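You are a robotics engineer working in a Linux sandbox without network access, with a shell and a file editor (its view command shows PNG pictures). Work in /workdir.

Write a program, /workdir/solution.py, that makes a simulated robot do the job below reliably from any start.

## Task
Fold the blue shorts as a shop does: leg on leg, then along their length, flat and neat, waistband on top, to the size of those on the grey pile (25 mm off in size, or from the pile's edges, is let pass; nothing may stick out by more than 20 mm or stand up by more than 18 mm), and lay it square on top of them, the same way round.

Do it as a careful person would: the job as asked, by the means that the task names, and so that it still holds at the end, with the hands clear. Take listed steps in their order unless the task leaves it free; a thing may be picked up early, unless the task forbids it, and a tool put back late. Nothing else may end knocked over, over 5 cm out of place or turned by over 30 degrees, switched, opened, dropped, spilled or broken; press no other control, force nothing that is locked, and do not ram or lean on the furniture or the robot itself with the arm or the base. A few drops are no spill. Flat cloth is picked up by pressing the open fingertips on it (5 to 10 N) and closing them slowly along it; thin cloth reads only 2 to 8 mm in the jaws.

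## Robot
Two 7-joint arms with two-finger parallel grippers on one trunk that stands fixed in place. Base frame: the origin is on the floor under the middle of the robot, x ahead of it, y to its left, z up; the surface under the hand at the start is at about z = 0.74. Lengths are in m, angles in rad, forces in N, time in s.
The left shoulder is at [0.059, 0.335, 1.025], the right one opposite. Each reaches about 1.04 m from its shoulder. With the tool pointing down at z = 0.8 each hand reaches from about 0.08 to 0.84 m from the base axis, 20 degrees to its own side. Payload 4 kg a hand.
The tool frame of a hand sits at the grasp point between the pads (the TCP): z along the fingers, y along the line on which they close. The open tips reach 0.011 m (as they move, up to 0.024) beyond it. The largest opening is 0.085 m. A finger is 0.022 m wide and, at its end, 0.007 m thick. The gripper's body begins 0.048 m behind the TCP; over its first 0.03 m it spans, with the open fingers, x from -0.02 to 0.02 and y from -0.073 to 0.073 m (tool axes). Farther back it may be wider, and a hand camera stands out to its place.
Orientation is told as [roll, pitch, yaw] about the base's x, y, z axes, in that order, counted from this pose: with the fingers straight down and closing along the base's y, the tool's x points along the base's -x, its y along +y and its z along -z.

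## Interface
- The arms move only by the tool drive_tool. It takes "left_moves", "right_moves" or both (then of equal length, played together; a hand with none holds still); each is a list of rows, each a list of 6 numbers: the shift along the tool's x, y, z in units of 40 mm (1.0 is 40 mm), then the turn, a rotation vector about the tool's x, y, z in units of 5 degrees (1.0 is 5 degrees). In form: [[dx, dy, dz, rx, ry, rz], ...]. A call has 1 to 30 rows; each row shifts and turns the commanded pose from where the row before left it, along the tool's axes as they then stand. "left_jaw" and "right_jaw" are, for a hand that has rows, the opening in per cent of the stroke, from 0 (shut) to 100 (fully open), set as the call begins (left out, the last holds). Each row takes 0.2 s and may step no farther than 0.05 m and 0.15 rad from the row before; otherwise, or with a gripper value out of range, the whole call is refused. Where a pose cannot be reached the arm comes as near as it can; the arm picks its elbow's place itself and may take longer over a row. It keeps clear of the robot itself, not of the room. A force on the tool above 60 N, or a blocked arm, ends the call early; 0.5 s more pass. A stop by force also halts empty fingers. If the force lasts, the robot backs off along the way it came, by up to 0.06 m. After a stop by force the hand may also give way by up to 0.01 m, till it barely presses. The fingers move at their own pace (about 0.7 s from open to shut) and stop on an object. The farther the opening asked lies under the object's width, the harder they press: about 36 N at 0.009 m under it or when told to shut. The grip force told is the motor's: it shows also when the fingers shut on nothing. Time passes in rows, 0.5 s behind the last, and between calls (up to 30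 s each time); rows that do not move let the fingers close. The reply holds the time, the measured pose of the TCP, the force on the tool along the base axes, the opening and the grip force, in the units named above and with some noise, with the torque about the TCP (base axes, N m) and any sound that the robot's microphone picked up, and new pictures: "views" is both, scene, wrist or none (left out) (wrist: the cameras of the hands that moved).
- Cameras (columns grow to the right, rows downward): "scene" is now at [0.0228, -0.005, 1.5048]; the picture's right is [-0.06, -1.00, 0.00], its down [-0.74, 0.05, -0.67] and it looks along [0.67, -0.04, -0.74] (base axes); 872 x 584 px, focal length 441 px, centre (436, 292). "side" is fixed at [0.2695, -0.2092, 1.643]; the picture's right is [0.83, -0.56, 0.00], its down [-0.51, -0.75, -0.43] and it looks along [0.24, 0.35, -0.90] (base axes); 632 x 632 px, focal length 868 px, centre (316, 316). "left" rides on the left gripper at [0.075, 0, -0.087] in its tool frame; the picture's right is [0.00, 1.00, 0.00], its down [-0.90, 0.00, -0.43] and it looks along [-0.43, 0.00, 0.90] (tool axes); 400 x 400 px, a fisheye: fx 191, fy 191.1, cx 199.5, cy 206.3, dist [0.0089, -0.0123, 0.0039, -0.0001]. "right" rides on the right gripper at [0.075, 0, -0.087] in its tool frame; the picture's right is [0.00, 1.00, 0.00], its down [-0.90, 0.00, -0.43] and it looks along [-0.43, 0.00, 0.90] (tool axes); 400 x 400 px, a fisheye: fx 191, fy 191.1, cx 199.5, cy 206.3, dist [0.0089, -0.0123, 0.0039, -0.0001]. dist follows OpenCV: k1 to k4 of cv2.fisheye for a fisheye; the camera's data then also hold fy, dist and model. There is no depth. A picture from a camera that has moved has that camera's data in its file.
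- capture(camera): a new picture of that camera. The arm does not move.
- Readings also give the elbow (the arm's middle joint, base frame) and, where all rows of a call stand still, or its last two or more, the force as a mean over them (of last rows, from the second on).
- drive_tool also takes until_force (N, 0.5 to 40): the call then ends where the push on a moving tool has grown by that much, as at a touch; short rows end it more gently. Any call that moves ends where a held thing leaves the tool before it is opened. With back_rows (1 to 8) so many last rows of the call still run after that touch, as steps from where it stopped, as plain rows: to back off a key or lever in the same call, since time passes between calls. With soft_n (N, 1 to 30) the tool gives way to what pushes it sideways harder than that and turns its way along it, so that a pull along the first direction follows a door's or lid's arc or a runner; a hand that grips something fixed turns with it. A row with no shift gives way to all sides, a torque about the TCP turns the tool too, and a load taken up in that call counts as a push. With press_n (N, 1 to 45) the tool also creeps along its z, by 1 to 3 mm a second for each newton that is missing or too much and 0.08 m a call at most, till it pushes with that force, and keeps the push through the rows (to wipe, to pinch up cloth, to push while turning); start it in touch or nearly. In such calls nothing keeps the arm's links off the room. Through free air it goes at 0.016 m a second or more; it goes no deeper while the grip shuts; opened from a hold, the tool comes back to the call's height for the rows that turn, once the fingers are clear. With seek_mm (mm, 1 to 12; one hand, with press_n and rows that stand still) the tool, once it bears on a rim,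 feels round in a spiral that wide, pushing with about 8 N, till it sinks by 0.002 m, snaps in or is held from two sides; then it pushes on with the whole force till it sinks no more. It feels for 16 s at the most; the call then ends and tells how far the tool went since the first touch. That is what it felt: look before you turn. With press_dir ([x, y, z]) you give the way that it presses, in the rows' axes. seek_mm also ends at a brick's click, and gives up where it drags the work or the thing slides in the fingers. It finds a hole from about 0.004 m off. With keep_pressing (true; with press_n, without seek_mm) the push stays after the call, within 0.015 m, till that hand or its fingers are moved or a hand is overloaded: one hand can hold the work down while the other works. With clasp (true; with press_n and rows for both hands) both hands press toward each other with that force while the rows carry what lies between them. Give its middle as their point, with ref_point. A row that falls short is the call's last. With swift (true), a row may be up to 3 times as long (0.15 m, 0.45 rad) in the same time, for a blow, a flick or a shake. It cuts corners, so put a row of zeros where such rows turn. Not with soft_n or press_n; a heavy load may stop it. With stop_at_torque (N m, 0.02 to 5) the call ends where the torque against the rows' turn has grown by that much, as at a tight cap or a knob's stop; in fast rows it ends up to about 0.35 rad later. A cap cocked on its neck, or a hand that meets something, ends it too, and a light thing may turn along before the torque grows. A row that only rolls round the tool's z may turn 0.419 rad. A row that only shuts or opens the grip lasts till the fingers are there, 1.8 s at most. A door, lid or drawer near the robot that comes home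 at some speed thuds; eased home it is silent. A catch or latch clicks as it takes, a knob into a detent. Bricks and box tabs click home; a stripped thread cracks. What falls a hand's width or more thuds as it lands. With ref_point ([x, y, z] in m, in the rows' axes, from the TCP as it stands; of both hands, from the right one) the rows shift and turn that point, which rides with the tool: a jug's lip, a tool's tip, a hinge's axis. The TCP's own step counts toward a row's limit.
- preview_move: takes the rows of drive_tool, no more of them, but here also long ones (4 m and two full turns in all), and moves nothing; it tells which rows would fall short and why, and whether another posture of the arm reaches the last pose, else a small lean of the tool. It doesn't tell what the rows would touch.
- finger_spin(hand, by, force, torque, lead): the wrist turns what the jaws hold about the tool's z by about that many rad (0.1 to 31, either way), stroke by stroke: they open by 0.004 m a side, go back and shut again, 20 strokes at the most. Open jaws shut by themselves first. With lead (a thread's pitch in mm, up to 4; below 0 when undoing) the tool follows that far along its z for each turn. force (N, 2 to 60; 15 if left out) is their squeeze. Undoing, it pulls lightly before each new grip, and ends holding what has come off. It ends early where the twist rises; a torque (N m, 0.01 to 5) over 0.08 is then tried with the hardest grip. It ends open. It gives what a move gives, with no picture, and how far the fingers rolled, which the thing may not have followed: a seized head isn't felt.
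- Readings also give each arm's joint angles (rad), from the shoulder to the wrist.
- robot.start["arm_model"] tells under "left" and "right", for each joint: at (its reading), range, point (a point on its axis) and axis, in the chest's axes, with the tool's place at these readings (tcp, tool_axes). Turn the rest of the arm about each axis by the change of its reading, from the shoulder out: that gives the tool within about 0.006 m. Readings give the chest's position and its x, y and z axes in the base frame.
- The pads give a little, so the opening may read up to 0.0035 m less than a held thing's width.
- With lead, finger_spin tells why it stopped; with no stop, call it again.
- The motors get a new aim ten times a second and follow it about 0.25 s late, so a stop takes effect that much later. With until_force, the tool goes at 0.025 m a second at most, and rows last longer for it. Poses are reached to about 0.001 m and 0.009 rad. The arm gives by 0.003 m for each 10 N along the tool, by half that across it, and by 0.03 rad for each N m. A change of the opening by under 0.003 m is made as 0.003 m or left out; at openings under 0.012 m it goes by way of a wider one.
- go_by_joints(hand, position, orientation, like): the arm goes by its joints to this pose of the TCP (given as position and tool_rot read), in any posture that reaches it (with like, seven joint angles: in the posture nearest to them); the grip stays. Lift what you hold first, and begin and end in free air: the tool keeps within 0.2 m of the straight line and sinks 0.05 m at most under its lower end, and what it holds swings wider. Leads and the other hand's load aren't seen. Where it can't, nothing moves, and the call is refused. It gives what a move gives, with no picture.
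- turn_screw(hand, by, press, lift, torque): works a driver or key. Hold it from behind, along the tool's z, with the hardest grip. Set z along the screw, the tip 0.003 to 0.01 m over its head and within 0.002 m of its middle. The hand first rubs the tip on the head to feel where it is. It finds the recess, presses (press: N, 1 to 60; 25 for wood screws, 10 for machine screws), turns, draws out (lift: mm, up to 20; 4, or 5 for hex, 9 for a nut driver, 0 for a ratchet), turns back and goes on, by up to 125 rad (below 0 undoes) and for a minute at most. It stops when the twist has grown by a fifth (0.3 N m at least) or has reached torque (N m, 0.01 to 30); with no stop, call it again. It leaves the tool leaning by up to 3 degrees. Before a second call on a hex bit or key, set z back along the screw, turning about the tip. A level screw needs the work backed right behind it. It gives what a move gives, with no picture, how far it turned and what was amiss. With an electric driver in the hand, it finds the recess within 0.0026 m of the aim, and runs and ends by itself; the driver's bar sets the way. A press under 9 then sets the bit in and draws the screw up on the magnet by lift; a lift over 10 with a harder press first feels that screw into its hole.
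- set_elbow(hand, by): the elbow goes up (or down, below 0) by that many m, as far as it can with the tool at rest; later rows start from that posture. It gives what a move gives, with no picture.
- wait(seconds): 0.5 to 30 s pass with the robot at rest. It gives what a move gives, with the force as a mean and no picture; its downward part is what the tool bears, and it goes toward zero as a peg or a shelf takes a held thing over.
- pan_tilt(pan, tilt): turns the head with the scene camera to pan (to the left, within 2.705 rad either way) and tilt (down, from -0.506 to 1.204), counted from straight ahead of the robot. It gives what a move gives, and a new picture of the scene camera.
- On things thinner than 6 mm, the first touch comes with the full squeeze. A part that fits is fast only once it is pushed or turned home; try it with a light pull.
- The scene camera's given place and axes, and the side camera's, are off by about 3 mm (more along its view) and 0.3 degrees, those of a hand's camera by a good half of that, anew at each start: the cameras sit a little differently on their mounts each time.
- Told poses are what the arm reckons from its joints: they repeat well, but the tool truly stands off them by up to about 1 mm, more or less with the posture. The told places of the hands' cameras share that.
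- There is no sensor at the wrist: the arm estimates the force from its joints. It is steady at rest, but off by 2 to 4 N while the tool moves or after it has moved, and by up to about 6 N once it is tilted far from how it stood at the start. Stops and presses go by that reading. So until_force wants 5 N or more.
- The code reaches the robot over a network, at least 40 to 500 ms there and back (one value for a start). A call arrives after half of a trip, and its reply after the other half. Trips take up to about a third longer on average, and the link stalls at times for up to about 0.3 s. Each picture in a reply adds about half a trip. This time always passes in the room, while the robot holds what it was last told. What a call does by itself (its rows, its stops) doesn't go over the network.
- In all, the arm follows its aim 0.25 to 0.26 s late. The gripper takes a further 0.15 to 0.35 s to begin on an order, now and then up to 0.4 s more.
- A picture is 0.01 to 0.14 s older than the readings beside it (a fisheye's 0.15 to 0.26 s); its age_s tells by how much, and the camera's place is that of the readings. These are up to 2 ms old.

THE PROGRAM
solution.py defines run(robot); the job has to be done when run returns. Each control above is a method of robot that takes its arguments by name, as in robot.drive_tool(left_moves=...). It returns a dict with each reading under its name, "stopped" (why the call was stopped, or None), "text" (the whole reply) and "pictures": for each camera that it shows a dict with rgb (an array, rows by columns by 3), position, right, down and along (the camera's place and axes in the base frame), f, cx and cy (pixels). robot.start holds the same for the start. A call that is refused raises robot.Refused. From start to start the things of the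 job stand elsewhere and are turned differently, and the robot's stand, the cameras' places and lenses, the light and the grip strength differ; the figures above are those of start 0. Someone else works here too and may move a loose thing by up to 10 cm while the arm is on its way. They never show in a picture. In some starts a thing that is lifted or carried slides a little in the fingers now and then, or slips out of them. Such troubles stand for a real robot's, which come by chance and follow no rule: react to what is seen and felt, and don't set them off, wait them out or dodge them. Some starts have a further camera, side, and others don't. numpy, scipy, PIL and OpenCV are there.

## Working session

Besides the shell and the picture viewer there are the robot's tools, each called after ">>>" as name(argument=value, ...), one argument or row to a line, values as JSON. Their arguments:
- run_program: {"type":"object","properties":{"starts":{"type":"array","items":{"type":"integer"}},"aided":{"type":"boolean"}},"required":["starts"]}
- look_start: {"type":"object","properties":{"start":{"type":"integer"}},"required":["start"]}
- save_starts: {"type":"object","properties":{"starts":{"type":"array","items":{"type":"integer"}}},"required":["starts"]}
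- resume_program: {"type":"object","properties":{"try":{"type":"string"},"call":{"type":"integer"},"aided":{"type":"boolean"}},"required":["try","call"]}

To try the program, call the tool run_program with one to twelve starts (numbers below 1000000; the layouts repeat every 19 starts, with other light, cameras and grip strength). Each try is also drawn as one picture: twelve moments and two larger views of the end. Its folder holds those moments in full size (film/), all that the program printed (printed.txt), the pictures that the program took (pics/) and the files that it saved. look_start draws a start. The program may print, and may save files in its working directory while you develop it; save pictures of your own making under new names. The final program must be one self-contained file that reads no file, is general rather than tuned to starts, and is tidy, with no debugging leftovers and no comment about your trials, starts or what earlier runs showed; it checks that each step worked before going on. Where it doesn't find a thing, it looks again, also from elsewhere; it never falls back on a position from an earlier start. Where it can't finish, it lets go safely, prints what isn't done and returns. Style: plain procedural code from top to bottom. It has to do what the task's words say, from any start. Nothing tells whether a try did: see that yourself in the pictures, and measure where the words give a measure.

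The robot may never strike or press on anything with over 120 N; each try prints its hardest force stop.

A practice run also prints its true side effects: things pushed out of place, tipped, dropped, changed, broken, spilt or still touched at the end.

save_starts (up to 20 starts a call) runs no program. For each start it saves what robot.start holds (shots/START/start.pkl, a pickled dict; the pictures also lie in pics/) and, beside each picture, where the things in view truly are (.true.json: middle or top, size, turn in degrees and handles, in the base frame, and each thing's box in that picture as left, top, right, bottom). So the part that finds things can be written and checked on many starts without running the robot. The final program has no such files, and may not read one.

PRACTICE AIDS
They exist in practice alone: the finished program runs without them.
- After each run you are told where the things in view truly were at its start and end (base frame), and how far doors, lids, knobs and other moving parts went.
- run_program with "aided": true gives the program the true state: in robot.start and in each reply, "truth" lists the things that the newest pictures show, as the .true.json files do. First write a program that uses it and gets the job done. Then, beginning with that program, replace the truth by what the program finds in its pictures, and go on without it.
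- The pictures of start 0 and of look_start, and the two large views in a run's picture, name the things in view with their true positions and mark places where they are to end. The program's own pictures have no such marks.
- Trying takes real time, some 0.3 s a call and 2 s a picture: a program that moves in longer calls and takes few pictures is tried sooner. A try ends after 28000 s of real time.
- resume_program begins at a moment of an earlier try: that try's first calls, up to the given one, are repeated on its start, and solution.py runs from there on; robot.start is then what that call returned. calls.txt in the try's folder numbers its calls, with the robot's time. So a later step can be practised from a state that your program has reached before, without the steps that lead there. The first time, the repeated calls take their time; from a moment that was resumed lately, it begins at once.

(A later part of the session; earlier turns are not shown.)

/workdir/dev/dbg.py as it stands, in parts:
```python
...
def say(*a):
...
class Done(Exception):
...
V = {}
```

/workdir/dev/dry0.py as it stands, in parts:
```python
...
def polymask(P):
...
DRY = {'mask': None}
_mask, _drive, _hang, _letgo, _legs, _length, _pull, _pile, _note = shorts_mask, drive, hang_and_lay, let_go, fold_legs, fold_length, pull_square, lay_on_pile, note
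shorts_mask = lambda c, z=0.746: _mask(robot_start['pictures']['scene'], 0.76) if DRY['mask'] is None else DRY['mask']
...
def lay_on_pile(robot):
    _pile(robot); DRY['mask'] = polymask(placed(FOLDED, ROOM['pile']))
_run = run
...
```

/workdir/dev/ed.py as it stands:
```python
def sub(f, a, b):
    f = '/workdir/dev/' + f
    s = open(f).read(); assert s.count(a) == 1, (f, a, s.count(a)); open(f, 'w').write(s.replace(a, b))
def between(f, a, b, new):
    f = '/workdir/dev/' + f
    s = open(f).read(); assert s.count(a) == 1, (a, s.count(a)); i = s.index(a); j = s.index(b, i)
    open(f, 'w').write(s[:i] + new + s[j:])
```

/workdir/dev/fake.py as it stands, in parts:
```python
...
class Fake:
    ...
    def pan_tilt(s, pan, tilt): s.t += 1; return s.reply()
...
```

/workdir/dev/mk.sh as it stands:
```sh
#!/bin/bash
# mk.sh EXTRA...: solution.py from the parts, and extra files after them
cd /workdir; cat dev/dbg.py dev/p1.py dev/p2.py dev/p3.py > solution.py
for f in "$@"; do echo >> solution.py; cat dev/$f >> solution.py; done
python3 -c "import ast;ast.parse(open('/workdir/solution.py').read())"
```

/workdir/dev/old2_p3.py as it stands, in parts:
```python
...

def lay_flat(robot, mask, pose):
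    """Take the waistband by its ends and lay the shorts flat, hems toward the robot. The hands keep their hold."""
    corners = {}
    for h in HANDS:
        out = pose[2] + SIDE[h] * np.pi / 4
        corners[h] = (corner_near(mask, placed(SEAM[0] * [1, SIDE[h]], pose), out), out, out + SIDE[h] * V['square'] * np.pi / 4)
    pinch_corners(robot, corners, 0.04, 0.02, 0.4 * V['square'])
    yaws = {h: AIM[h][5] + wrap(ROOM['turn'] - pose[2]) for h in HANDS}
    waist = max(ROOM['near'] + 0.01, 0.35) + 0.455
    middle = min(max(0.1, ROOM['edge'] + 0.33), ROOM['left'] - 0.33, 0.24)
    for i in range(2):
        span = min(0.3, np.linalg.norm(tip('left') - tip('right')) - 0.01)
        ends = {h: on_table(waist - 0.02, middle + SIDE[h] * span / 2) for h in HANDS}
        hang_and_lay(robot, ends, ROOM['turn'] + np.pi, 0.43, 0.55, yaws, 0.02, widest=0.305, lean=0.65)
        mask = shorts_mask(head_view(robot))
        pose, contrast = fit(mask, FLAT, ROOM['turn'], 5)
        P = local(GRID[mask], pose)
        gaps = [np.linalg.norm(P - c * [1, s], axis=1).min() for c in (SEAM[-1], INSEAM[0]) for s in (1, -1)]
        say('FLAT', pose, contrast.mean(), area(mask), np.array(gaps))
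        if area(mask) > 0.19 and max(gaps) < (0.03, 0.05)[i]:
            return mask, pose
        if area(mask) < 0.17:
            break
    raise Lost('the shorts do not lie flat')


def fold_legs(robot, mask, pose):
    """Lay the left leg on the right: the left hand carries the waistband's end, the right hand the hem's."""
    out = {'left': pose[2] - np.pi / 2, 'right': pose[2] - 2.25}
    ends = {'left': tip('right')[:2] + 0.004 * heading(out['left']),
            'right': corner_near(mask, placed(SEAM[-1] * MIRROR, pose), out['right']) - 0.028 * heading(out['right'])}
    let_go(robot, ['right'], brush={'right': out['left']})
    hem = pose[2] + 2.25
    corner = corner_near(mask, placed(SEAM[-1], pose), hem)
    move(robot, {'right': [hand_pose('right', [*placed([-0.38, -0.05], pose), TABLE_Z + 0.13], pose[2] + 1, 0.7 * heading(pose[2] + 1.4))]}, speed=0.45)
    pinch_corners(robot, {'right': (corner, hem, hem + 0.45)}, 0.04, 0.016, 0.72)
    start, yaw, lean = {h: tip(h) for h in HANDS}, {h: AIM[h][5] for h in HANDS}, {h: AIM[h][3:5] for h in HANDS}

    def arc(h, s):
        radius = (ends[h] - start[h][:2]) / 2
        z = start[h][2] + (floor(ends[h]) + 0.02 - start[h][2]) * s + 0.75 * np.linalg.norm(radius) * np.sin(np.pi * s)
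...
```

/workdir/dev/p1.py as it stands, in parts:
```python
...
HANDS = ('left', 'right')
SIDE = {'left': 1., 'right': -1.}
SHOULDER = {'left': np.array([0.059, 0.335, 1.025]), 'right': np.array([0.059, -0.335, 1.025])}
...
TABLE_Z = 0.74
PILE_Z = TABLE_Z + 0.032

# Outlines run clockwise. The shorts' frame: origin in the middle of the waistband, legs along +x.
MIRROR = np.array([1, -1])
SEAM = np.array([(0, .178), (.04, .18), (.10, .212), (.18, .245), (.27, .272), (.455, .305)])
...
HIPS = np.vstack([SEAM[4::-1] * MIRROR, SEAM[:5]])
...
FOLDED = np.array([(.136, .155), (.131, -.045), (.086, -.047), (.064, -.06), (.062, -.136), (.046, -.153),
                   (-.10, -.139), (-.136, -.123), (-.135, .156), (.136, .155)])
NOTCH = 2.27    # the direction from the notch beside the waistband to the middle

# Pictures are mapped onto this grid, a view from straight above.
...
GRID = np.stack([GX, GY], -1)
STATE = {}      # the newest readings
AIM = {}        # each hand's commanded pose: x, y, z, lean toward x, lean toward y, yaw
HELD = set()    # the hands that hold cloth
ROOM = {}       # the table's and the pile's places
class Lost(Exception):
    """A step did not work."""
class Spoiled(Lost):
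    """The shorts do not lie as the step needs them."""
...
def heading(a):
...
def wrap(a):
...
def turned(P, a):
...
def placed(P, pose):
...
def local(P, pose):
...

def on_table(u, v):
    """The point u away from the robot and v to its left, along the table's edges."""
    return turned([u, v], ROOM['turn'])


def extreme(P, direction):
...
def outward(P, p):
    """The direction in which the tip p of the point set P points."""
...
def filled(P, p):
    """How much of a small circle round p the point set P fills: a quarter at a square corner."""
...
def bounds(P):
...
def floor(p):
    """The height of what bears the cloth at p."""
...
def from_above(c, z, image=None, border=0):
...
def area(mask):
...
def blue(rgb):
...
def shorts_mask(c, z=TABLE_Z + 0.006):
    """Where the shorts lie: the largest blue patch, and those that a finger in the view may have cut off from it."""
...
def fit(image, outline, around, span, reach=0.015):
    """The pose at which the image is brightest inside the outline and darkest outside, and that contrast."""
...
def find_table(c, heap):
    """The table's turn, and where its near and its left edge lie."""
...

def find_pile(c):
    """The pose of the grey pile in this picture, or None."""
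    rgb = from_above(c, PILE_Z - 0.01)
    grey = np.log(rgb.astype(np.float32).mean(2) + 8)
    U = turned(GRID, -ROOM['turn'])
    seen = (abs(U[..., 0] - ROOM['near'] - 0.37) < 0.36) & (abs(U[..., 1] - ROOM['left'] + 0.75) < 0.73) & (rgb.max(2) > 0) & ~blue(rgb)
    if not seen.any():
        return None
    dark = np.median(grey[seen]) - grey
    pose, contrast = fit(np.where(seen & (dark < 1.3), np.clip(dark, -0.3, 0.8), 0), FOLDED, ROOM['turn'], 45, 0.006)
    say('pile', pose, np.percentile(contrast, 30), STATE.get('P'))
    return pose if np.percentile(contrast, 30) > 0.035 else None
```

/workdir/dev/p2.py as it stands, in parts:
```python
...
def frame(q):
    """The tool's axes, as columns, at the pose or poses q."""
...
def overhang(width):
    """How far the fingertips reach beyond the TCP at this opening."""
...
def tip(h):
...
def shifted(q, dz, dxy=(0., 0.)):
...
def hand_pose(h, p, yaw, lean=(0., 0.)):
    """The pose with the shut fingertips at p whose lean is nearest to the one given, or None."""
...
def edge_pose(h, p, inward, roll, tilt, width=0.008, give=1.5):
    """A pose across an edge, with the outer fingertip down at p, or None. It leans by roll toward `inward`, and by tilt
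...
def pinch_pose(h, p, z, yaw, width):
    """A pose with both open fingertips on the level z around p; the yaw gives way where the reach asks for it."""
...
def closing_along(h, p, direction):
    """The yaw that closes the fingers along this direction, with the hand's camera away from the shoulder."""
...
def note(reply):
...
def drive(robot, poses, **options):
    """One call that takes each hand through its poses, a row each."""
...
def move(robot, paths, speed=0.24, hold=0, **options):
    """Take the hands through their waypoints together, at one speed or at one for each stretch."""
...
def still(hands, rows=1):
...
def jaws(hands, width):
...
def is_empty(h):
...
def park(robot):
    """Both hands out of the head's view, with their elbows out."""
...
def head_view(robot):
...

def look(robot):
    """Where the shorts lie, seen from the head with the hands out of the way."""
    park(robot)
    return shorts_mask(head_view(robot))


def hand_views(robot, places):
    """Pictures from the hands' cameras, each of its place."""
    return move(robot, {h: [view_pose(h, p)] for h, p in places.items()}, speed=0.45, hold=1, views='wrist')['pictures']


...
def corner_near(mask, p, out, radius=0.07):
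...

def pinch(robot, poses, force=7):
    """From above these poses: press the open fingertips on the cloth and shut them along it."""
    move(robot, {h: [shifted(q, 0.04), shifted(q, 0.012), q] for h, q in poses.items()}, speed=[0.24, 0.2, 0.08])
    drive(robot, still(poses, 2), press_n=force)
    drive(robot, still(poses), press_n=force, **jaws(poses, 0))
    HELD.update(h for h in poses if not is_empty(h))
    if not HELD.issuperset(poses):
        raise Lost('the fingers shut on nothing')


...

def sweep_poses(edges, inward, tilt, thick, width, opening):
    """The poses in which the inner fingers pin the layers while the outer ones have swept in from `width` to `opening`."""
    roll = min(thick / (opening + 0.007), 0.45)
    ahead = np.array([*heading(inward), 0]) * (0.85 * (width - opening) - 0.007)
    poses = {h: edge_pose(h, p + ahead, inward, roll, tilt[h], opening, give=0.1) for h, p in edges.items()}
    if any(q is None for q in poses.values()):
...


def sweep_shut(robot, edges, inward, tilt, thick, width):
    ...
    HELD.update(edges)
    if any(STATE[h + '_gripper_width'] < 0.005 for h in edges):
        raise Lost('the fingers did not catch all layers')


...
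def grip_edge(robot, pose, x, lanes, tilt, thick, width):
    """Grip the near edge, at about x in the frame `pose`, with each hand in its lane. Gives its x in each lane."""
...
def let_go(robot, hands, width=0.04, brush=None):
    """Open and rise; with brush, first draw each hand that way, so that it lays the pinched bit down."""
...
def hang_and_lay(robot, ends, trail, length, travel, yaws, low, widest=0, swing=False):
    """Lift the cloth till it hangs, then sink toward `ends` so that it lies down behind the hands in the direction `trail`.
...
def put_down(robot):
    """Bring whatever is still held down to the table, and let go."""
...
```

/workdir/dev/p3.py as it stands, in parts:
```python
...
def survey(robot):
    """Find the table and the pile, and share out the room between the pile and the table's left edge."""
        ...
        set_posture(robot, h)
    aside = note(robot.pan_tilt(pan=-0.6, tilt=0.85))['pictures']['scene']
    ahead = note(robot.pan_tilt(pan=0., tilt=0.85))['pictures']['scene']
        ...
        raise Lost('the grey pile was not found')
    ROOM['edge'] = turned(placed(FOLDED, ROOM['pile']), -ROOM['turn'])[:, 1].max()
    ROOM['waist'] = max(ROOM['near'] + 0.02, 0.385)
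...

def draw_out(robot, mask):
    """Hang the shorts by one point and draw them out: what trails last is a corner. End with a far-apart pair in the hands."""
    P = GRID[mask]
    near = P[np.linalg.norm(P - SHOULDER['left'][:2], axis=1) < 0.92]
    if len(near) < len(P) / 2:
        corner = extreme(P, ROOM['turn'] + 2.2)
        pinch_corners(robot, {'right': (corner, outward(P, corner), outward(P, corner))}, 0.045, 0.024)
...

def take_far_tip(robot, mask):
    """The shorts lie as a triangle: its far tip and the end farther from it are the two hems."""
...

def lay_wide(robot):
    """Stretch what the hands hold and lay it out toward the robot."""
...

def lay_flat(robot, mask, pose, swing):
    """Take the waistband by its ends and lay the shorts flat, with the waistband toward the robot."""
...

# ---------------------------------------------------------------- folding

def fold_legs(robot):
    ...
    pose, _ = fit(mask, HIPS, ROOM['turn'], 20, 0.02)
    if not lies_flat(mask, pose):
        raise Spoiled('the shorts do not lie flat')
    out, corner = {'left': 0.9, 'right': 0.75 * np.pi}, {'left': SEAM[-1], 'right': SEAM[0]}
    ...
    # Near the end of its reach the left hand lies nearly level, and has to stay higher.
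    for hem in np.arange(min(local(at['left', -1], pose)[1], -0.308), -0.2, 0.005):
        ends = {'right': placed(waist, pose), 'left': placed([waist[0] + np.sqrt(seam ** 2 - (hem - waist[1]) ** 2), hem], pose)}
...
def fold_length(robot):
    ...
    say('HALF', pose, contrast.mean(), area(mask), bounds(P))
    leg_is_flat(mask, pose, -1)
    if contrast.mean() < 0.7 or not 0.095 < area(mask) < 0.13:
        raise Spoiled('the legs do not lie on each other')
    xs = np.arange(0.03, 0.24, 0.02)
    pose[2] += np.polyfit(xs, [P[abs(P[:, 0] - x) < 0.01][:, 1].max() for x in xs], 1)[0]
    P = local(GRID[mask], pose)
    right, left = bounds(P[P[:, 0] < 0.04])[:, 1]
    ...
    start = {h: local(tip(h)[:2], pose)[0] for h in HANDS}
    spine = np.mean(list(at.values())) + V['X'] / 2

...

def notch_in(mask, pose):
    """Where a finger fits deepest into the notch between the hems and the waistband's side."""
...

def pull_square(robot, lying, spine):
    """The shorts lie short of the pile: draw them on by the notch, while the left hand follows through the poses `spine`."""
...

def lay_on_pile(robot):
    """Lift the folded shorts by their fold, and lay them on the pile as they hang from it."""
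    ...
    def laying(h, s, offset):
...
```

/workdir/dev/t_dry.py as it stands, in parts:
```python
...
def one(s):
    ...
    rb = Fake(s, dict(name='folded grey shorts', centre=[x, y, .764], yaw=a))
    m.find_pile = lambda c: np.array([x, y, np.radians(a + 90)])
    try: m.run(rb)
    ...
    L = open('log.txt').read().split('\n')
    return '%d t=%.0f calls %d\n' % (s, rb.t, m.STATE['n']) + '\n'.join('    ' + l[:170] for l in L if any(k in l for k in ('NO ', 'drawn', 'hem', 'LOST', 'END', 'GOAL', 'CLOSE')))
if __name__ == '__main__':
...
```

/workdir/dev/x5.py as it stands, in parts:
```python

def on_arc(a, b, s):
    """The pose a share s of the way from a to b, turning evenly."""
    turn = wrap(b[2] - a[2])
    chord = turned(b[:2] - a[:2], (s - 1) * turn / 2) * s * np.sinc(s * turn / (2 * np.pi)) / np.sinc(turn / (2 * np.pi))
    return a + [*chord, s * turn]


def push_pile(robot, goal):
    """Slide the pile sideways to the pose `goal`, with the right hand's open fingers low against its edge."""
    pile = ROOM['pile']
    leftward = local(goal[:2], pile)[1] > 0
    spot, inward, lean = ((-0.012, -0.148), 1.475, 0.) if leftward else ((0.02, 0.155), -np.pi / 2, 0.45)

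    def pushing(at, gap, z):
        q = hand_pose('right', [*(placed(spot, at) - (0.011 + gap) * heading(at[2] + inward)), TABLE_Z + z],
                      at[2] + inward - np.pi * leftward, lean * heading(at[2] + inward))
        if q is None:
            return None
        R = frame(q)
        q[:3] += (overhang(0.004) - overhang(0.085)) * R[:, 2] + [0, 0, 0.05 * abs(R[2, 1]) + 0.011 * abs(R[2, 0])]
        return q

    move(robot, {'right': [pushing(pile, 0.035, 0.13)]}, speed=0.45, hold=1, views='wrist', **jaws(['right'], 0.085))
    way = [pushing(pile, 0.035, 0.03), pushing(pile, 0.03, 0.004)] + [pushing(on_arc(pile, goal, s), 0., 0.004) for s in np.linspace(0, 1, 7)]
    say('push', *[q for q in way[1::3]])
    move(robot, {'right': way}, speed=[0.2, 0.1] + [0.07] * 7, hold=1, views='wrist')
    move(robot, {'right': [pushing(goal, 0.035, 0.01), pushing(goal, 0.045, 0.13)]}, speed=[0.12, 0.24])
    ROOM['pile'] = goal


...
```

```bash
cd /workdir/dev; python3 - <<'EOF'
from ed import *
# ---- p1
sub('p1.py', "NOTCH = 2.27    # the direction from the notch beside the waistband to the middle\n", "")
sub('p1.py', '''def on_table(u, v):''', '''def on_arc(a, b, s):
    """The pose a share s of the way from a to b, turning evenly."""
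    turn = wrap(b[2] - a[2])
    chord = turned(b[:2] - a[:2], (s - 1) * turn / 2) * s * np.sinc(s * turn / (2 * np.pi)) / np.sinc(turn / (2 * np.pi))
    return a + [*chord, s * turn]


def on_table(u, v):''')
between('p1.py', 'def find_pile(c):', "    say('pile'", '''def find_pile(c):
    """The pose of the grey pile in this picture, and how clearly it shows."""
    rgb = from_above(c, PILE_Z - 0.01)
    grey = np.log(rgb.astype(np.float32).mean(2) + 8)
    U = turned(GRID, -ROOM['turn'])
    seen = (abs(U[..., 0] - ROOM['near'] - 0.37) < 0.36) & (abs(U[..., 1] - ROOM['left'] + 0.75) < 0.73) & (rgb.max(2) > 0) & ~blue(rgb)
    if not seen.any():
        return None, 0.
    dark = np.median(grey[seen]) - grey
    pose, contrast = fit(np.where(seen & (dark < 1.3), np.clip(dark, -0.3, 0.8), 0), FOLDED, ROOM['turn'], 50, 0.006)
''')
sub('p1.py', "    return pose if np.percentile(contrast, 30) > 0.035 else None\n", "    return pose, np.percentile(contrast, 30)\n")

# ---- p2
between('p2.py', 'def look(robot):', 'def hand_views', '''def turn_head(robot, pan, tilt=0.85):
    return note(robot.pan_tilt(pan=pan, tilt=tilt))['pictures']['scene']


def look(robot):
    """Where the shorts lie, seen from the head with the hands out of the way."""
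    park(robot)
    mask = shorts_mask(head_view(robot))
    for pan in (-0.7, 0.7):
        if area(mask) < 0.02:
            mask = shorts_mask(turn_head(robot, pan))
            turn_head(robot, 0.)
    if area(mask) < 0.02:
        raise Lost('the shorts are not in view')
    return mask


''')
between('p2.py', 'def pinch(robot', 'def sweep_poses', '''def pinch(robot, poses):
    """From above these poses: press the open fingertips on the cloth and shut them along it."""
    move(robot, {h: [shifted(q, 0.04), shifted(q, 0.012), q] for h, q in poses.items()}, speed=[0.24, 0.2, 0.08])
    drive(robot, still(poses, 2), press_n=7)
    drive(robot, still(poses), press_n=7, **jaws(poses, 0))
    HELD.update(h for h in poses if not is_empty(h))


def hover(robot, poses, width):
    """Go above these poses with the jaws opened so far, and give the pictures of the hands' cameras."""
    above = {h: shifted(q, 0.085) for h, q in poses.items()}
    reply = move(robot, {h: [q] for h, q in above.items()}, speed=0.45, hold=1, views='wrist', **jaws(poses, width))
    if any(np.linalg.norm(AIM[h][:3] - q[:3]) > 0.03 for h, q in above.items()):
        raise Lost('out of reach')
    return reply['pictures']


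def pinch_corners(robot, corners, width, inset):
    """corners: for each hand the corner's place, the way it points and the way the fingers are to close.
    A hand that comes up empty tries again, wider open and farther in."""
    def poses(at):
        return {h: pinch_pose(h, p - inset * heading(corners[h][1]), floor(p) + 0.005, closing_along(h, p, corners[h][2]), width)
                for h, p in at.items()}

    for _ in range(3):
        expected = {h: c[0] for h, c in corners.items() if h not in HELD}
        pictures = hover(robot, poses(expected), width)
        at = {h: corner_near(shorts_mask(pictures[h], floor(p) + 0.006), p, corners[h][1], 0.06) + 0.002 * heading(corners[h][1])
              for h, p in expected.items()}
        say('pinch', *[(h, np.round(corners[h][0], 3).tolist(), np.round(at[h], 3).tolist()) for h in at])
        if any(np.linalg.norm(at[h] - p) > 0.08 for h, p in expected.items()):
            raise Lost('the shorts have been moved')
        pinch(robot, poses(at))
        if HELD.issuperset(corners):
            return
        say('MISS')
        empty = [h for h in at if h not in HELD]
        move(robot, {h: [shifted(AIM[h], 0.03)] for h in empty})
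        width, inset = width + 0.01, inset + 0.007
    raise Lost('the fingers shut on nothing')


''')
sub('p2.py', "STATE[h + '_gripper_width'] < 0.005 for h in edges", "STATE[h + '_gripper_width'] < 0.0055 for h in edges")
open('/workdir/dev/p2.py','a').write('''

def push_pile(robot, goal):
    """Slide the pile sideways to the pose `goal`, with the right hand's open fingers low against its edge."""
    pile = ROOM['pile']
    leftward = local(goal[:2], pile)[1] > 0
    spot, inward, lean = ((-0.012, -0.148), 1.475, 0.15) if leftward else ((0.02, 0.155), -np.pi / 2, 0.55)

    def pushing(at, gap, z):
        way = heading(at[2] + inward)
        q = hand_pose('right', [*(placed(spot, at) - (0.011 + gap) * way), TABLE_Z + z], at[2] + inward - np.pi * leftward, lean * way)
        if q is not None:
            R = frame(q)
            q[:3] += (overhang(0.004) - overhang(0.085)) * R[:, 2] + [0, 0, 0.05 * abs(R[2, 1]) + 0.011 * abs(R[2, 0])]
        return q

    along = [pushing(on_arc(pile, goal, s), 0., 0.004) for s in np.linspace(0, 1, 7)]
    move(robot, {'right': [pushing(pile, 0.035, 0.13)]}, speed=0.45, **jaws(['right'], 0.085))
    move(robot, {'right': [pushing(pile, 0.035, 0.03), pushing(pile, 0.03, 0.004)] + along}, speed=[0.2, 0.1] + [0.07] * 7, hold=1)
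    ROOM['pile'] = goal
    move(robot, {'right': [pushing(goal, 0.035, 0.01), pushing(goal, 0.045, 0.13)]}, speed=[0.12, 0.24])
''')

# ---- p3
between('p3.py', "    aside = note(robot.pan_tilt", "    ROOM['edge']", '''    aside, ahead = turn_head(robot, -0.6), turn_head(robot, 0.)
    ROOM.update(find_table(ahead, GRID[look(robot)].mean(0)))
    sightings = [find_pile(aside), find_pile(ahead)]
    for pan, tilt in ((-0.3, 0.7), (-1., 0.9), (0.5, 0.85)):
        if max(clear for _, clear in sightings) < 0.04:
            sightings.append(find_pile(turn_head(robot, pan, tilt)))
            turn_head(robot, 0.)
    ROOM['pile'], clear = max(sightings, key=lambda s: s[1])
    if clear < 0.025:
        raise Lost('the grey pile was not found')
''')
sub('p3.py', '''    near = P[np.linalg.norm(P - SHOULDER['left'][:2], axis=1) < 0.92]
    if len(near) < len(P) / 2:
''', '''    U = turned(P, -ROOM['turn'])
    P = P[(U[:, 0] > ROOM['near'] + 0.01) & (U[:, 1] < ROOM['left'] - 0.02)]
    if len(P) < 200:
        raise Lost('the shorts are off the table')
    near = P[np.linalg.norm(P - SHOULDER['left'][:2], axis=1) < 0.92]
    if len(near) < len(P) / 2:
''')
between('p3.py', 'def take_far_tip', 'def lay_wide', '''def far_tip_and_end(mask):
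    """The shorts lie as a triangle: its far tip and the end farther from it are the two hems."""
    P = GRID[mask]
    far = extreme(P, ROOM['turn'])
    return [far, max((extreme(P, ROOM['turn'] + a) for a in (2., -2.)), key=lambda p: np.linalg.norm(far - p))]


def waist_corners(mask, pose):
    return {side: corner_near(mask, placed(SEAM[0] * [1, side], pose), pose[2] + side * 0.75 * np.pi) for side in (1, -1)}


def diagonal(mask, pose):
    """The waistband is turned over somewhere: hanging from its sharper end and the opposite hem, it falls out."""
    P, corners = GRID[mask], waist_corners(mask, pose)
    side = min(corners, key=lambda s: filled(P, corners[s]))
    return [corners[side], extreme(P, pose[2] - side * 0.8)]


def take_tips(robot, mask, tips):
    P = GRID[mask]
    tips = sorted(tips, key=lambda p: -turned(p, -ROOM['turn'])[1])
    pinch_corners(robot, {h: (p, outward(P, p), outward(P, p)) for h, p in zip(HANDS, tips)}, 0.045, 0.017)


''')
between('p3.py', 'def lay_flat', '# ---------------------------------------------------------------- folding', '''def lay_flat(robot, mask, pose):
    """The waistband lies on the far side: take it by its ends and lay the shorts flat, with it toward the robot."""
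    corners = waist_corners(mask, pose)
    out = {h: pose[2] - SIDE[h] * 0.75 * np.pi for h in HANDS}
    pinch_corners(robot, {h: (corners[-SIDE[h]], out[h], out[h]) for h in HANDS}, 0.04, 0.006)
    yaws = {h: AIM[h][5] + wrap(ROOM['turn'] + np.pi - pose[2]) - SIDE[h] * np.pi / 2 for h in HANDS}
    span = min(0.31, np.linalg.norm(tip('left') - tip('right')) - 0.02)
    ends = {h: on_table(ROOM['waist'] + 0.024, min(ROOM['middle'], 0.33) + SIDE[h] * span / 2) for h in HANDS}
    hang_and_lay(robot, ends, ROOM['turn'], 0.43, 0.55, yaws, 0.02, widest=0.32, swing=True)
    let_go(robot, HANDS, brush={h: ROOM['turn'] + SIDE[h] * 2.1 for h in HANDS})


def leg_is_flat(mask, pose, side, slack):
    """Whether this leg lies at full width, with no corner tucked under."""
    P = local(GRID[mask], pose) * [1, side]
    P = P[P[:, 1] > 0]
    if not len(P):
        return False
    outer, inner = extreme(P, 0.85), extreme(P, -0.7)
    say('leg', side, outer, inner, filled(P, outer), filled(P, inner))
    return (filled(P, outer) < 0.37 + slack and filled(P, inner) < 0.42 + slack and outer[1] - inner[1] > 0.219 - 0.005 * side - slack
            and min(outer[0], inner[0]) > 0.435 - slack)


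def lies_flat(mask, pose, slack):
    return area(mask) > 0.195 and all([leg_is_flat(mask, pose, side, slack) for side in (1, -1)])


def spread(robot):
    """Work the shorts from a heap to lying flat."""
    triangles = lays = 0
    while STATE['t'] < V['limit']:
        mask = look(robot)
        pose, contrast = max((fit(mask, HIPS, ROOM['turn'] + a, 35, 0.02) for a in (0, np.pi)), key=lambda f: f[1].mean())
        facing = np.cos(pose[2] - ROOM['turn'])
        hips = contrast.mean() > 0.68 and area(mask) > 0.125
        blunt = max(filled(GRID[mask], p) for p in waist_corners(mask, pose).values())
        say('STATE', triangles, lays, area(mask), pose, contrast.mean(), blunt)
        if hips and facing > 0.96 and contrast.mean() > 0.955 and lies_flat(mask, pose, min(0.005 * max(lays - 1, 0), 0.02)):
            return
        try:
            if hips and facing < 0 and blunt < 0.44:
                triangles, lays = 0, lays + 1
                lay_flat(robot, mask, pose)
                continue
            if hips:
                triangles = 2
                take_tips(robot, mask, diagonal(mask, pose) if facing < 0 else [extreme(GRID[mask], pose[2] + a) for a in (0.85, -0.85)])
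            elif triangles and area(mask) > 0.085:
                triangles -= 1
                take_tips(robot, mask, far_tip_and_end(mask))
            else:
                triangles = 0
                draw_out(robot, mask)
                triangles = 2
            lay_wide(robot)
        except Lost as why:
            say('LOST', str(why))
            put_down(robot)
    raise Done()


''')
sub('p3.py', "    if not lies_flat(mask, pose):\n        raise Spoiled", "    if not lies_flat(mask, pose, 0.03):\n        raise Spoiled")
sub('p3.py', "pose)[1], -0.308), -0.2", "pose)[1], -0.3), -0.2")
sub('p3.py', "    leg_is_flat(mask, pose, -1)\n", "    leg_is_flat(mask, pose, -1, 0)\n")
sub('p3.py', '''    pose[2] += np.polyfit(xs, [P[abs(P[:, 0] - x) < 0.01][:, 1].max() for x in xs], 1)[0]
''', '''    slope, offset = np.polyfit(xs, [P[abs(P[:, 0] - x) < 0.01][:, 1].max() for x in xs], 1)
    width = (offset + slope * P[:, 0] - P[:, 1]).max()
    say('width', width, slope)
    # Aiming the waistband a little to the left makes up for the width that the first fold has taken.
    pose[2] += slope + 0.016 + np.clip(2.5 * (0.307 - width), -0.016, 0.025)
''')
sub('p3.py', "V['X'] / 2", "0.263")
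i = open('/workdir/dev/p3.py').read()
i = i[:i.index('def notch_in')]
i += '''def laying(h, pile, lane, first, last, s):
    """A hand on its way down, from x = first to x = last in the pile's frame, with the shorts hanging by their fold."""
    z = PILE_Z + 0.012 + (HANG - 0.012) * (1 - s) ** 1.35
    return edge_pose(h, [*placed([first + (last - first) * s, lane], pile), z], pile[2], 0.9 * s, FOLD_TILT[h])


def can_lay(pile, first, lanes):
    return all(laying(h, pile, lanes[h], first, -0.1, s) is not None for h in HANDS for s in (0, 0.5, 1))


def locate_pile(robot):
    """Measure the pile from close by; where it does not show, look for it with the head first."""
    for pan in (None, -0.6, 0.):
        if pan is not None:
            park(robot)
            pose, clear = find_pile(turn_head(robot, pan))
            turn_head(robot, 0.)
            if clear < 0.025:
                continue
            ROOM['pile'] = pose
        pose, clear = find_pile(hand_views(robot, {'right': ROOM['pile'][:2]})['right'])
        if clear > 0.05:
            ROOM['pile'] = pose
            return pose
    raise Lost('the grey pile was not found')


def bring_pile_near(robot):
    """Where the left hand cannot get beyond the pile, slide the pile nearer for the time being."""
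    lanes = {'left': 0.112, 'right': -0.09}
    for _ in range(3):
        pile = locate_pile(robot)
        if can_lay(pile, 0.18, lanes):
            return
        goals = [np.array([*placed(0.3 * (heading(a) - [1, 0]), pile), pile[2] + a]) for a in np.arange(0, 0.9, 0.03)]
        goal = next((g for short, g in zip(goals, goals[3:]) if can_lay(short, 0.19, lanes)), None)
        say('PUSH', pile, goal)
        if goal is None:
            break
        ROOM.setdefault('home', pile)
        push_pile(robot, goal)
    raise Lost('the pile is out of reach')


def lay_on_pile(robot):
    """Lift the folded shorts by their fold, and lay them on the pile as they hang from it."""
    mask = look(robot)
    if not 0.05 < area(mask) < 0.1:
        raise Spoiled('the shorts are not folded')
    mask = shorts_mask(hand_views(robot, {'left': GRID[mask].mean(0)})['left'], TABLE_Z + 0.012)
    pose, contrast = fit(mask, FOLDED, ROOM['turn'], 25)
    low, high = bounds(local(GRID[mask], pose))
    pose[:2] = placed((low + high) / 2, pose)
    P, spine = local(GRID[mask], pose), (low[0] - high[0]) / 2
    say('FOLDED', pose, contrast.mean(), area(mask), high - low)
    if contrast.mean() < 0.65 or abs(high - low - np.ptp(FOLDED, axis=0)).max() > 0.022:
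        raise Spoiled('the shorts are not folded neatly')
    bring_pile_near(robot)
    pile = ROOM['pile']
    right, left = bounds(P[P[:, 0] < spine + 0.035])[:, 1]
    lanes = {'left': left - 0.04, 'right': right + 0.038}
    first = next((x for x in (0.19, 0.18, 0.17) if can_lay(pile, x, lanes)), 0.16)
    say('GOAL', pile, first)
    at = grip_edge(robot, pose, spine, lanes, FOLD_TILT, 0.012, 0.06)
    start = {h: tip(h)[:2] for h in HANDS}
    last = {h: spine + local(start[h], pose)[0] - at[h] - 0.005 for h in HANDS}

    def rising(h, s):
        p = [*(start[h] + 0.1 * s ** 1.5 * heading(pose[2])), TABLE_Z + (PILE_Z + HANG - TABLE_Z) * s]
        return edge_pose(h, p, pose[2], 0.45 * (1 - s), FOLD_TILT[h])

    def carrying(h, s):
        a, b = start[h] + 0.1 * heading(pose[2]), placed([first, lanes[h]], pile)
        return edge_pose(h, [*(a + (b - a) * s), PILE_Z + HANG], pose[2] + wrap(pile[2] - pose[2]) * s, 0., FOLD_TILT[h])

    steps = np.linspace(0.1, 1, 10)
    move(robot, {h: [rising(h, s) for s in steps] for h in HANDS}, speed=[0.1] + [0.2] * 9)
    move(robot, {h: [carrying(h, s) for s in steps] for h in HANDS}, speed=[0.15] + [0.24] * 8 + [0.12], hold=2)
    move(robot, {h: [laying(h, pile, lanes[h], first, last[h], s) for s in steps] for h in HANDS}, speed=[0.18] * 9 + [0.1])
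    let_go(robot, HANDS, 0.03, brush={h: pile[2] + np.pi for h in HANDS})


def top_view(robot):
    """The shorts on the pile, seen from close by: their mask, their pose and how well they fill the pile's outline."""
    park(robot)
    head_view(robot)
    mask = shorts_mask(hand_views(robot, {'right': ROOM['pile'][:2]})['right'], PILE_Z + 0.012)
    pose, contrast = fit(mask, FOLDED, ROOM['pile'][2], 25)
    return mask, pose, contrast.mean()


def inspect(robot):
    """Check the size, the place and the outline of the shorts on the pile."""
    mask, pose, contrast = top_view(robot)
    if area(mask) < 0.055:
        raise Spoiled('the shorts do not cover the pile')
    off = bounds(local(GRID[mask], ROOM['pile'])) - bounds(FOLDED)
    say('RESULT', local(pose[:2], ROOM['pile']), pose[2] - ROOM['pile'][2], contrast, area(mask), off)
    if contrast < 0.72 or abs(off).max() > 0.021 or abs(off[1] - off[0]).max() > 0.019:
        raise Spoiled('the shorts do not lie square on the pile')


def put_pile_back(robot):
    """Slide the pile back to where it stood, if it was moved."""
    for _ in range(3):
        if 'home' not in ROOM:
            return
        park(robot)
        push_pile(robot, ROOM['home'])
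        mask, pose, contrast = top_view(robot)
        if contrast > 0.7:
            ROOM['pile'] = pose
        elif area(mask & (np.linalg.norm(GRID - ROOM['pile'][:2], axis=2) < 0.2)) < 0.01:
            locate_pile(robot)
        say('BACK', local(ROOM['pile'][:2], ROOM['home']), ROOM['pile'][2] - ROOM['home'][2], contrast, area(mask), np.ptp(bounds(local(GRID[mask], pose)), axis=0))
        if abs(local(ROOM['pile'][:2], ROOM['home'])[1]) < 0.025:
            del ROOM['home']
    if 'home' in ROOM:
        raise Lost('the pile is not back in its place')


def do_job(robot):
    steps = [put_pile_back, spread, fold_legs, fold_length, lay_on_pile, inspect, put_pile_back, park]
    step = mishaps = 0
    while step < len(steps) and mishaps < 12:
        try:
            steps[step](robot)
            step += 1
        except (Lost, robot.Refused) as why:
            say('LOST', steps[step].__name__, repr(why))
            if STATE['t'] > V['limit']: raise Done()
            put_down(robot)
            mishaps += 1
            if step < 6 and (isinstance(why, Spoiled) or mishaps % 3 == 0):
                step = 0


def run(robot):
    note(robot.start)
    V.update(limit=330)
    try:
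        survey(robot)
        do_job(robot)
    except (Done, Lost) as e:
        say('END', repr(e))
'''
open('/workdir/dev/p3.py','w').write(i)
sub('p1.py', "PILE_Z = TABLE_Z + 0.032\n", "PILE_Z = TABLE_Z + 0.032\nHANG = 0.27     # the height over the pile at which the folded shorts are carried\nFOLD_TILT = {'left': 0.6, 'right': -0.15}\n")
EOF
python3 - <<'EOF'
s=open('/workdir/dev/dry0.py').read()
s=s.replace("_pull, _pile, _note = shorts_mask, drive, hang_and_lay, let_go, fold_legs, fold_length, pull_square, lay_on_pile, note","_pile, _note = shorts_mask, drive, hang_and_lay, let_go, fold_legs, fold_length, lay_on_pile, note")
a=s.index('def pull_square'); b=s.index('def lay_on_pile')
s=s[:a]+'''_push = push_pile
def push_pile(robot, goal):
    on = DRY.get('on'); _push(robot, goal); DRY['pile'] = goal
    if on: DRY['mask'] = polymask(placed(FOLDED, goal))
'''+s[b:]
s=s.replace("_pile(robot); DRY['mask']","_pile(robot); DRY['on'] = 1; DRY['mask']")
open('/workdir/dev/dry0.py','w').write(s)
s=open('/workdir/dev/t_dry.py').read()
s=s.replace("m.find_pile = lambda c: np.array([x, y, np.radians(a + 90)])","m.find_pile = lambda c: (m.DRY.get('pile', np.array([x + .01, y, np.radians(a + 90)])), .2)").replace("'GOAL', 'CLOSE'","'GOAL', 'CLOSE', 'PUSH', 'BACK'").replace('Pool(6)','Pool(2)')
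open('/workdir/dev/t_dry.py','w').write(s)
EOF
./mk.sh dry0.py; time python3 t_dry.py 0 1 3 4 5 6 7 8 9 10 11 12 13 14 15 16 17 18 2>&1 | cut -c1-170
```

```text
0 t=138 calls 76
    [41| 71.0|   2] hem -0.303 0.018 [0.824, -0.21, 0.773, 0.733, -0.522, 0.66]
    [53| 92.7|   2] drawn 0.0 0.013
    [60|108.2|   3] GOAL [0.5, -0.463, -0.122] 0.19
1 t=140 calls 76
    [41| 71.0|   2] hem -0.305 0.018 [0.826, -0.204, 0.773, 0.736, -0.517, 0.671]
    [53| 92.9|   2] drawn 0.0 0.018
    [60|108.2|   2] GOAL [0.611, -0.548, 0.332] 0.19
3 t=170 calls 88
    [41| 71.2|   1] hem -0.304 0.032 [0.825, -0.26, 0.782, 0.838, -0.78, 0.671]
    [53| 93.3|   2] drawn 0.0 0.018
    [60|109.0|   2] PUSH [0.596, -0.747, -0.262] [0.586, -0.561, 0.368]
    [64|120.8|   2] GOAL [0.586, -0.561, 0.368] 0.19
    [87|168.6|   3] BACK [-0.0, 0.0] -0.001 0.996 0.075 [0.272, 0.306]
4 t=138 calls 76
    [41| 71.0|   2] hem -0.305 0.018 [0.826, -0.204, 0.773, 0.736, -0.517, 0.671]
    [53| 92.9|   2] drawn 0.0 0.018
    [60|108.2|   2] GOAL [0.419, -0.483, -0.017] 0.19
5 t=160 calls 87
    [41| 71.2|   2] hem -0.303 0.019 [0.831, -0.227, 0.771, 0.825, -0.6, 0.671]
    [53| 93.1|   2] drawn 0.0 0.023
    [60|108.8|   2] PUSH [0.607, -0.554, 0.14] [0.6, -0.519, 0.26]
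    [64|117.6|   2] GOAL [0.6, -0.519, 0.26] 0.19
    [86|159.0|   3] BACK [0.0, -0.0] 0.001 0.995 0.075 [0.271, 0.307]
6 t=139 calls 76
    [41| 71.4|   1] hem -0.304 0.018 [0.828, -0.221, 0.772, 0.778, -0.562, 0.683]
    [53| 93.1|   2] drawn 0.0 0.033
    [60|108.6|   2] GOAL [0.514, -0.535, 0.349] 0.19
7 t=139 calls 76
    [41| 71.2|   1] hem -0.305 0.018 [0.826, -0.204, 0.773, 0.736, -0.517, 0.671]
    [53| 93.1|   2] drawn 0.0 0.018
    [60|108.4|   2] GOAL [0.465, -0.498, -0.14] 0.19
8 t=139 calls 76
    [41| 70.6|   2] hem -0.303 0.018 [0.82, -0.166, 0.776, 0.627, -0.412, 0.66]
    [53| 92.5|   2] drawn 0.0 0.013
    [60|108.4|   2] GOAL [0.574, -0.405, -0.175] 0.19
9 t=140 calls 76
       CLOSE 0.120 {'l': [0.82, 0.64, 0.85], 'r': [0.38, 0.5, 0.85]} ('Lupper4', 'Rhand1', [0.62, -0.3, -0.72], [0.44, 0.53, -0.72])
       CLOSE 0.120 {'l': [0.82, 0.64, 0.77], 'r': [0.38, 0.5, 0.77]} ('Lupper4', 'Rhand1', [0.62, -0.3, -0.72], [0.44, 0.53, -0.72])
       CLOSE 0.133 {'l': [0.82, 0.64, 0.77], 'r': [0.38, 0.5, 0.77]} ('Lupper3', 'Rfore11', [0.62, -0.3, -0.72], [0.44, 0.53, -0.72])
       CLOSE 0.133 {'l': [0.82, 0.64, 0.77], 'r': [0.38, 0.5, 0.77]} ('Lupper3', 'Rfore11', [0.62, -0.3, -0.72], [0.44, 0.53, -0.72])
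    [41| 72.0|   2] hem -0.305 0.018 [0.825, 0.037, 0.78, 0.391, -0.152, 0.474]
       CLOSE 0.110 {'l': [0.82, 0.04, 0.78], 'r': [0.39, 0.15, 0.78]} ('Lupper4', 'Rfore11', [0.41, 0.15, -0.9], [0.41, 0.53, -0.74])
    [53| 94.1|   2] drawn 0.0 0.028
    [60|110.4|   2] GOAL [0.598, -0.185, 0.192] 0.19
10 t=170 calls 87
    [41| 72.4|   2] hem -0.303 0.048 [0.923, -0.169, 0.797, 1.036, -0.605, 0.44]
    [53| 94.7|   2] drawn 0.0 0.023
       CLOSE 0.096 {'l': [0.98, 0.15, 0.86], 'r': [0.98, -0.04, 0.85]} ('Lcam0', 'Rcam0', [0.86, -0.32, -0.4], [0.9, 0.33, -0.29])
    [60|112.4|   2] PUSH [0.721, -0.601, -0.105] [0.698, -0.451, 0.405]
    [64|123.6|   3] GOAL [0.698, -0.451, 0.405] 0.19
    [86|168.4|   3] BACK [-0.0, -0.0] -0.003 0.995 0.074 [0.271, 0.306]
11 t=165 calls 87
    [41| 71.4|   2] hem -0.303 0.018 [0.84, -0.19, 0.772, 0.772, -0.519, 0.671]
    [53| 93.3|   2] drawn 0.0 0.023
    [60|109.2|   3] PUSH [0.658, -0.611, -0.14] [0.647, -0.478, 0.31]
    [64|119.8|   3] GOAL [0.647, -0.478, 0.31] 0.19
    [86|164.0|   4] BACK [0.0, 0.0] 0.0 0.996 0.075 [0.271, 0.306]
12 t=168 calls 87
    [41| 72.2|   2] hem -0.303 0.019 [0.839, -0.217, 0.772, 0.833, -0.589, 0.671]
    [53| 94.1|   2] drawn 0.0 0.023
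       CLOSE 0.129 {'l': [0.9, 0.1, 0.87], 'r': [0.91, -0.09, 0.87]} ('Lcam0', 'Rcam0', [0.53, -0.43, -0.73], [0.54, 0.45, -0.71])
    [60|110.0|   2] PUSH [0.648, -0.619, -0.297] [0.652, -0.459, 0.243]
    [64|121.4|   2] GOAL [0.652, -0.459, 0.243] 0.19
    [86|166.4|   3] BACK [0.0, 0.0] 0.001 0.996 0.075 [0.272, 0.306]
13 t=141 calls 76
       CLOSE 0.125 {'l': [0.83, 0.63, 0.85], 'r': [0.38, 0.5, 0.85]} ('Lupper4', 'Rhand1', [0.64, -0.32, -0.7], [0.45, 0.53, -0.72])
       CLOSE 0.125 {'l': [0.83, 0.64, 0.77], 'r': [0.38, 0.5, 0.77]} ('Lupper4', 'Rhand1', [0.64, -0.32, -0.7], [0.45, 0.53, -0.72])
    [41| 72.8|   2] hem -0.304 0.018 [0.825, 0.029, 0.78, 0.39, -0.156, 0.464]
       CLOSE 0.112 {'l': [0.83, 0.03, 0.78], 'r': [0.39, 0.15, 0.78]} ('Lupper4', 'Rfore11', [0.42, 0.13, -0.9], [0.42, 0.53, -0.74])
    [53| 94.9|   2] drawn 0.0 0.018
    [60|111.4|   2] GOAL [0.653, -0.095, 0.105] 0.19
14 t=141 calls 76
    [41| 71.4|   2] hem -0.303 0.018 [0.867, -0.16, 0.772, 0.818, -0.502, 0.592]
    [53| 93.7|   2] drawn 0.0 0.023
    [60|110.0|   2] GOAL [0.699, -0.47, 0.419] 0.19
15 t=139 calls 76
    [41| 70.6|   2] hem -0.305 0.018 [0.826, -0.204, 0.773, 0.736, -0.517, 0.671]
    [53| 92.5|   2] drawn 0.0 0.018
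    [60|108.0|   2] GOAL [0.656, -0.5, 0.419] 0.19
16 t=164 calls 87
    [41| 70.8|   2] hem -0.305 0.018 [0.826, -0.204, 0.773, 0.736, -0.517, 0.671]
    [53| 92.7|   2] drawn 0.0 0.018
    [60|108.2|   2] PUSH [0.656, -0.542, -0.192] [0.657, -0.435, 0.168]
    [64|118.6|   2] GOAL [0.657, -0.435, 0.168] 0.19
    [86|162.4|   3] BACK [0.001, -0.0] -0.001 0.996 0.074 [0.271, 0.305]
17 t=142 calls 76
       CLOSE 0.125 {'l': [0.83, 0.63, 0.85], 'r': [0.38, 0.5, 0.85]} ('Lupper4', 'Rhand1', [0.64, -0.32, -0.7], [0.45, 0.53, -0.72])
       CLOSE 0.125 {'l': [0.83, 0.64, 0.77], 'r': [0.38, 0.5, 0.77]} ('Lupper4', 'Rhand1', [0.64, -0.32, -0.7], [0.45, 0.53, -0.72])
    [41| 72.6|   2] hem -0.304 0.018 [0.825, 0.029, 0.78, 0.39, -0.156, 0.464]
       CLOSE 0.112 {'l': [0.83, 0.03, 0.78], 'r': [0.39, 0.15, 0.78]} ('Lupper4', 'Rfore11', [0.42, 0.13, -0.9], [0.42, 0.53, -0.74])
    [53| 94.7|   2] drawn 0.0 0.018
    [60|111.0|   2] GOAL [0.485, -0.107, -0.384] 0.19
18 t=139 calls 76
    [41| 71.2|   2] hem -0.303 0.018 [0.836, -0.188, 0.773, 0.747, -0.502, 0.679]
    [53| 93.1|   2] drawn 0.0 0.033
       CLOSE 0.130 {'l': [0.9, 0.13, 0.87], 'r': [0.9, -0.06, 0.87]} ('Lcam0', 'Rcam0', [0.49, -0.42, -0.76], [0.54, 0.46, -0.71])
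    [60|109.0|   2] GOAL [0.628, -0.442, 0.0] 0.19
real	0m29.457s
user	0m50.940s
sys	0m1.629s
```

```bash
cd /workdir; dev/mk.sh
```

```text
(no output)
```

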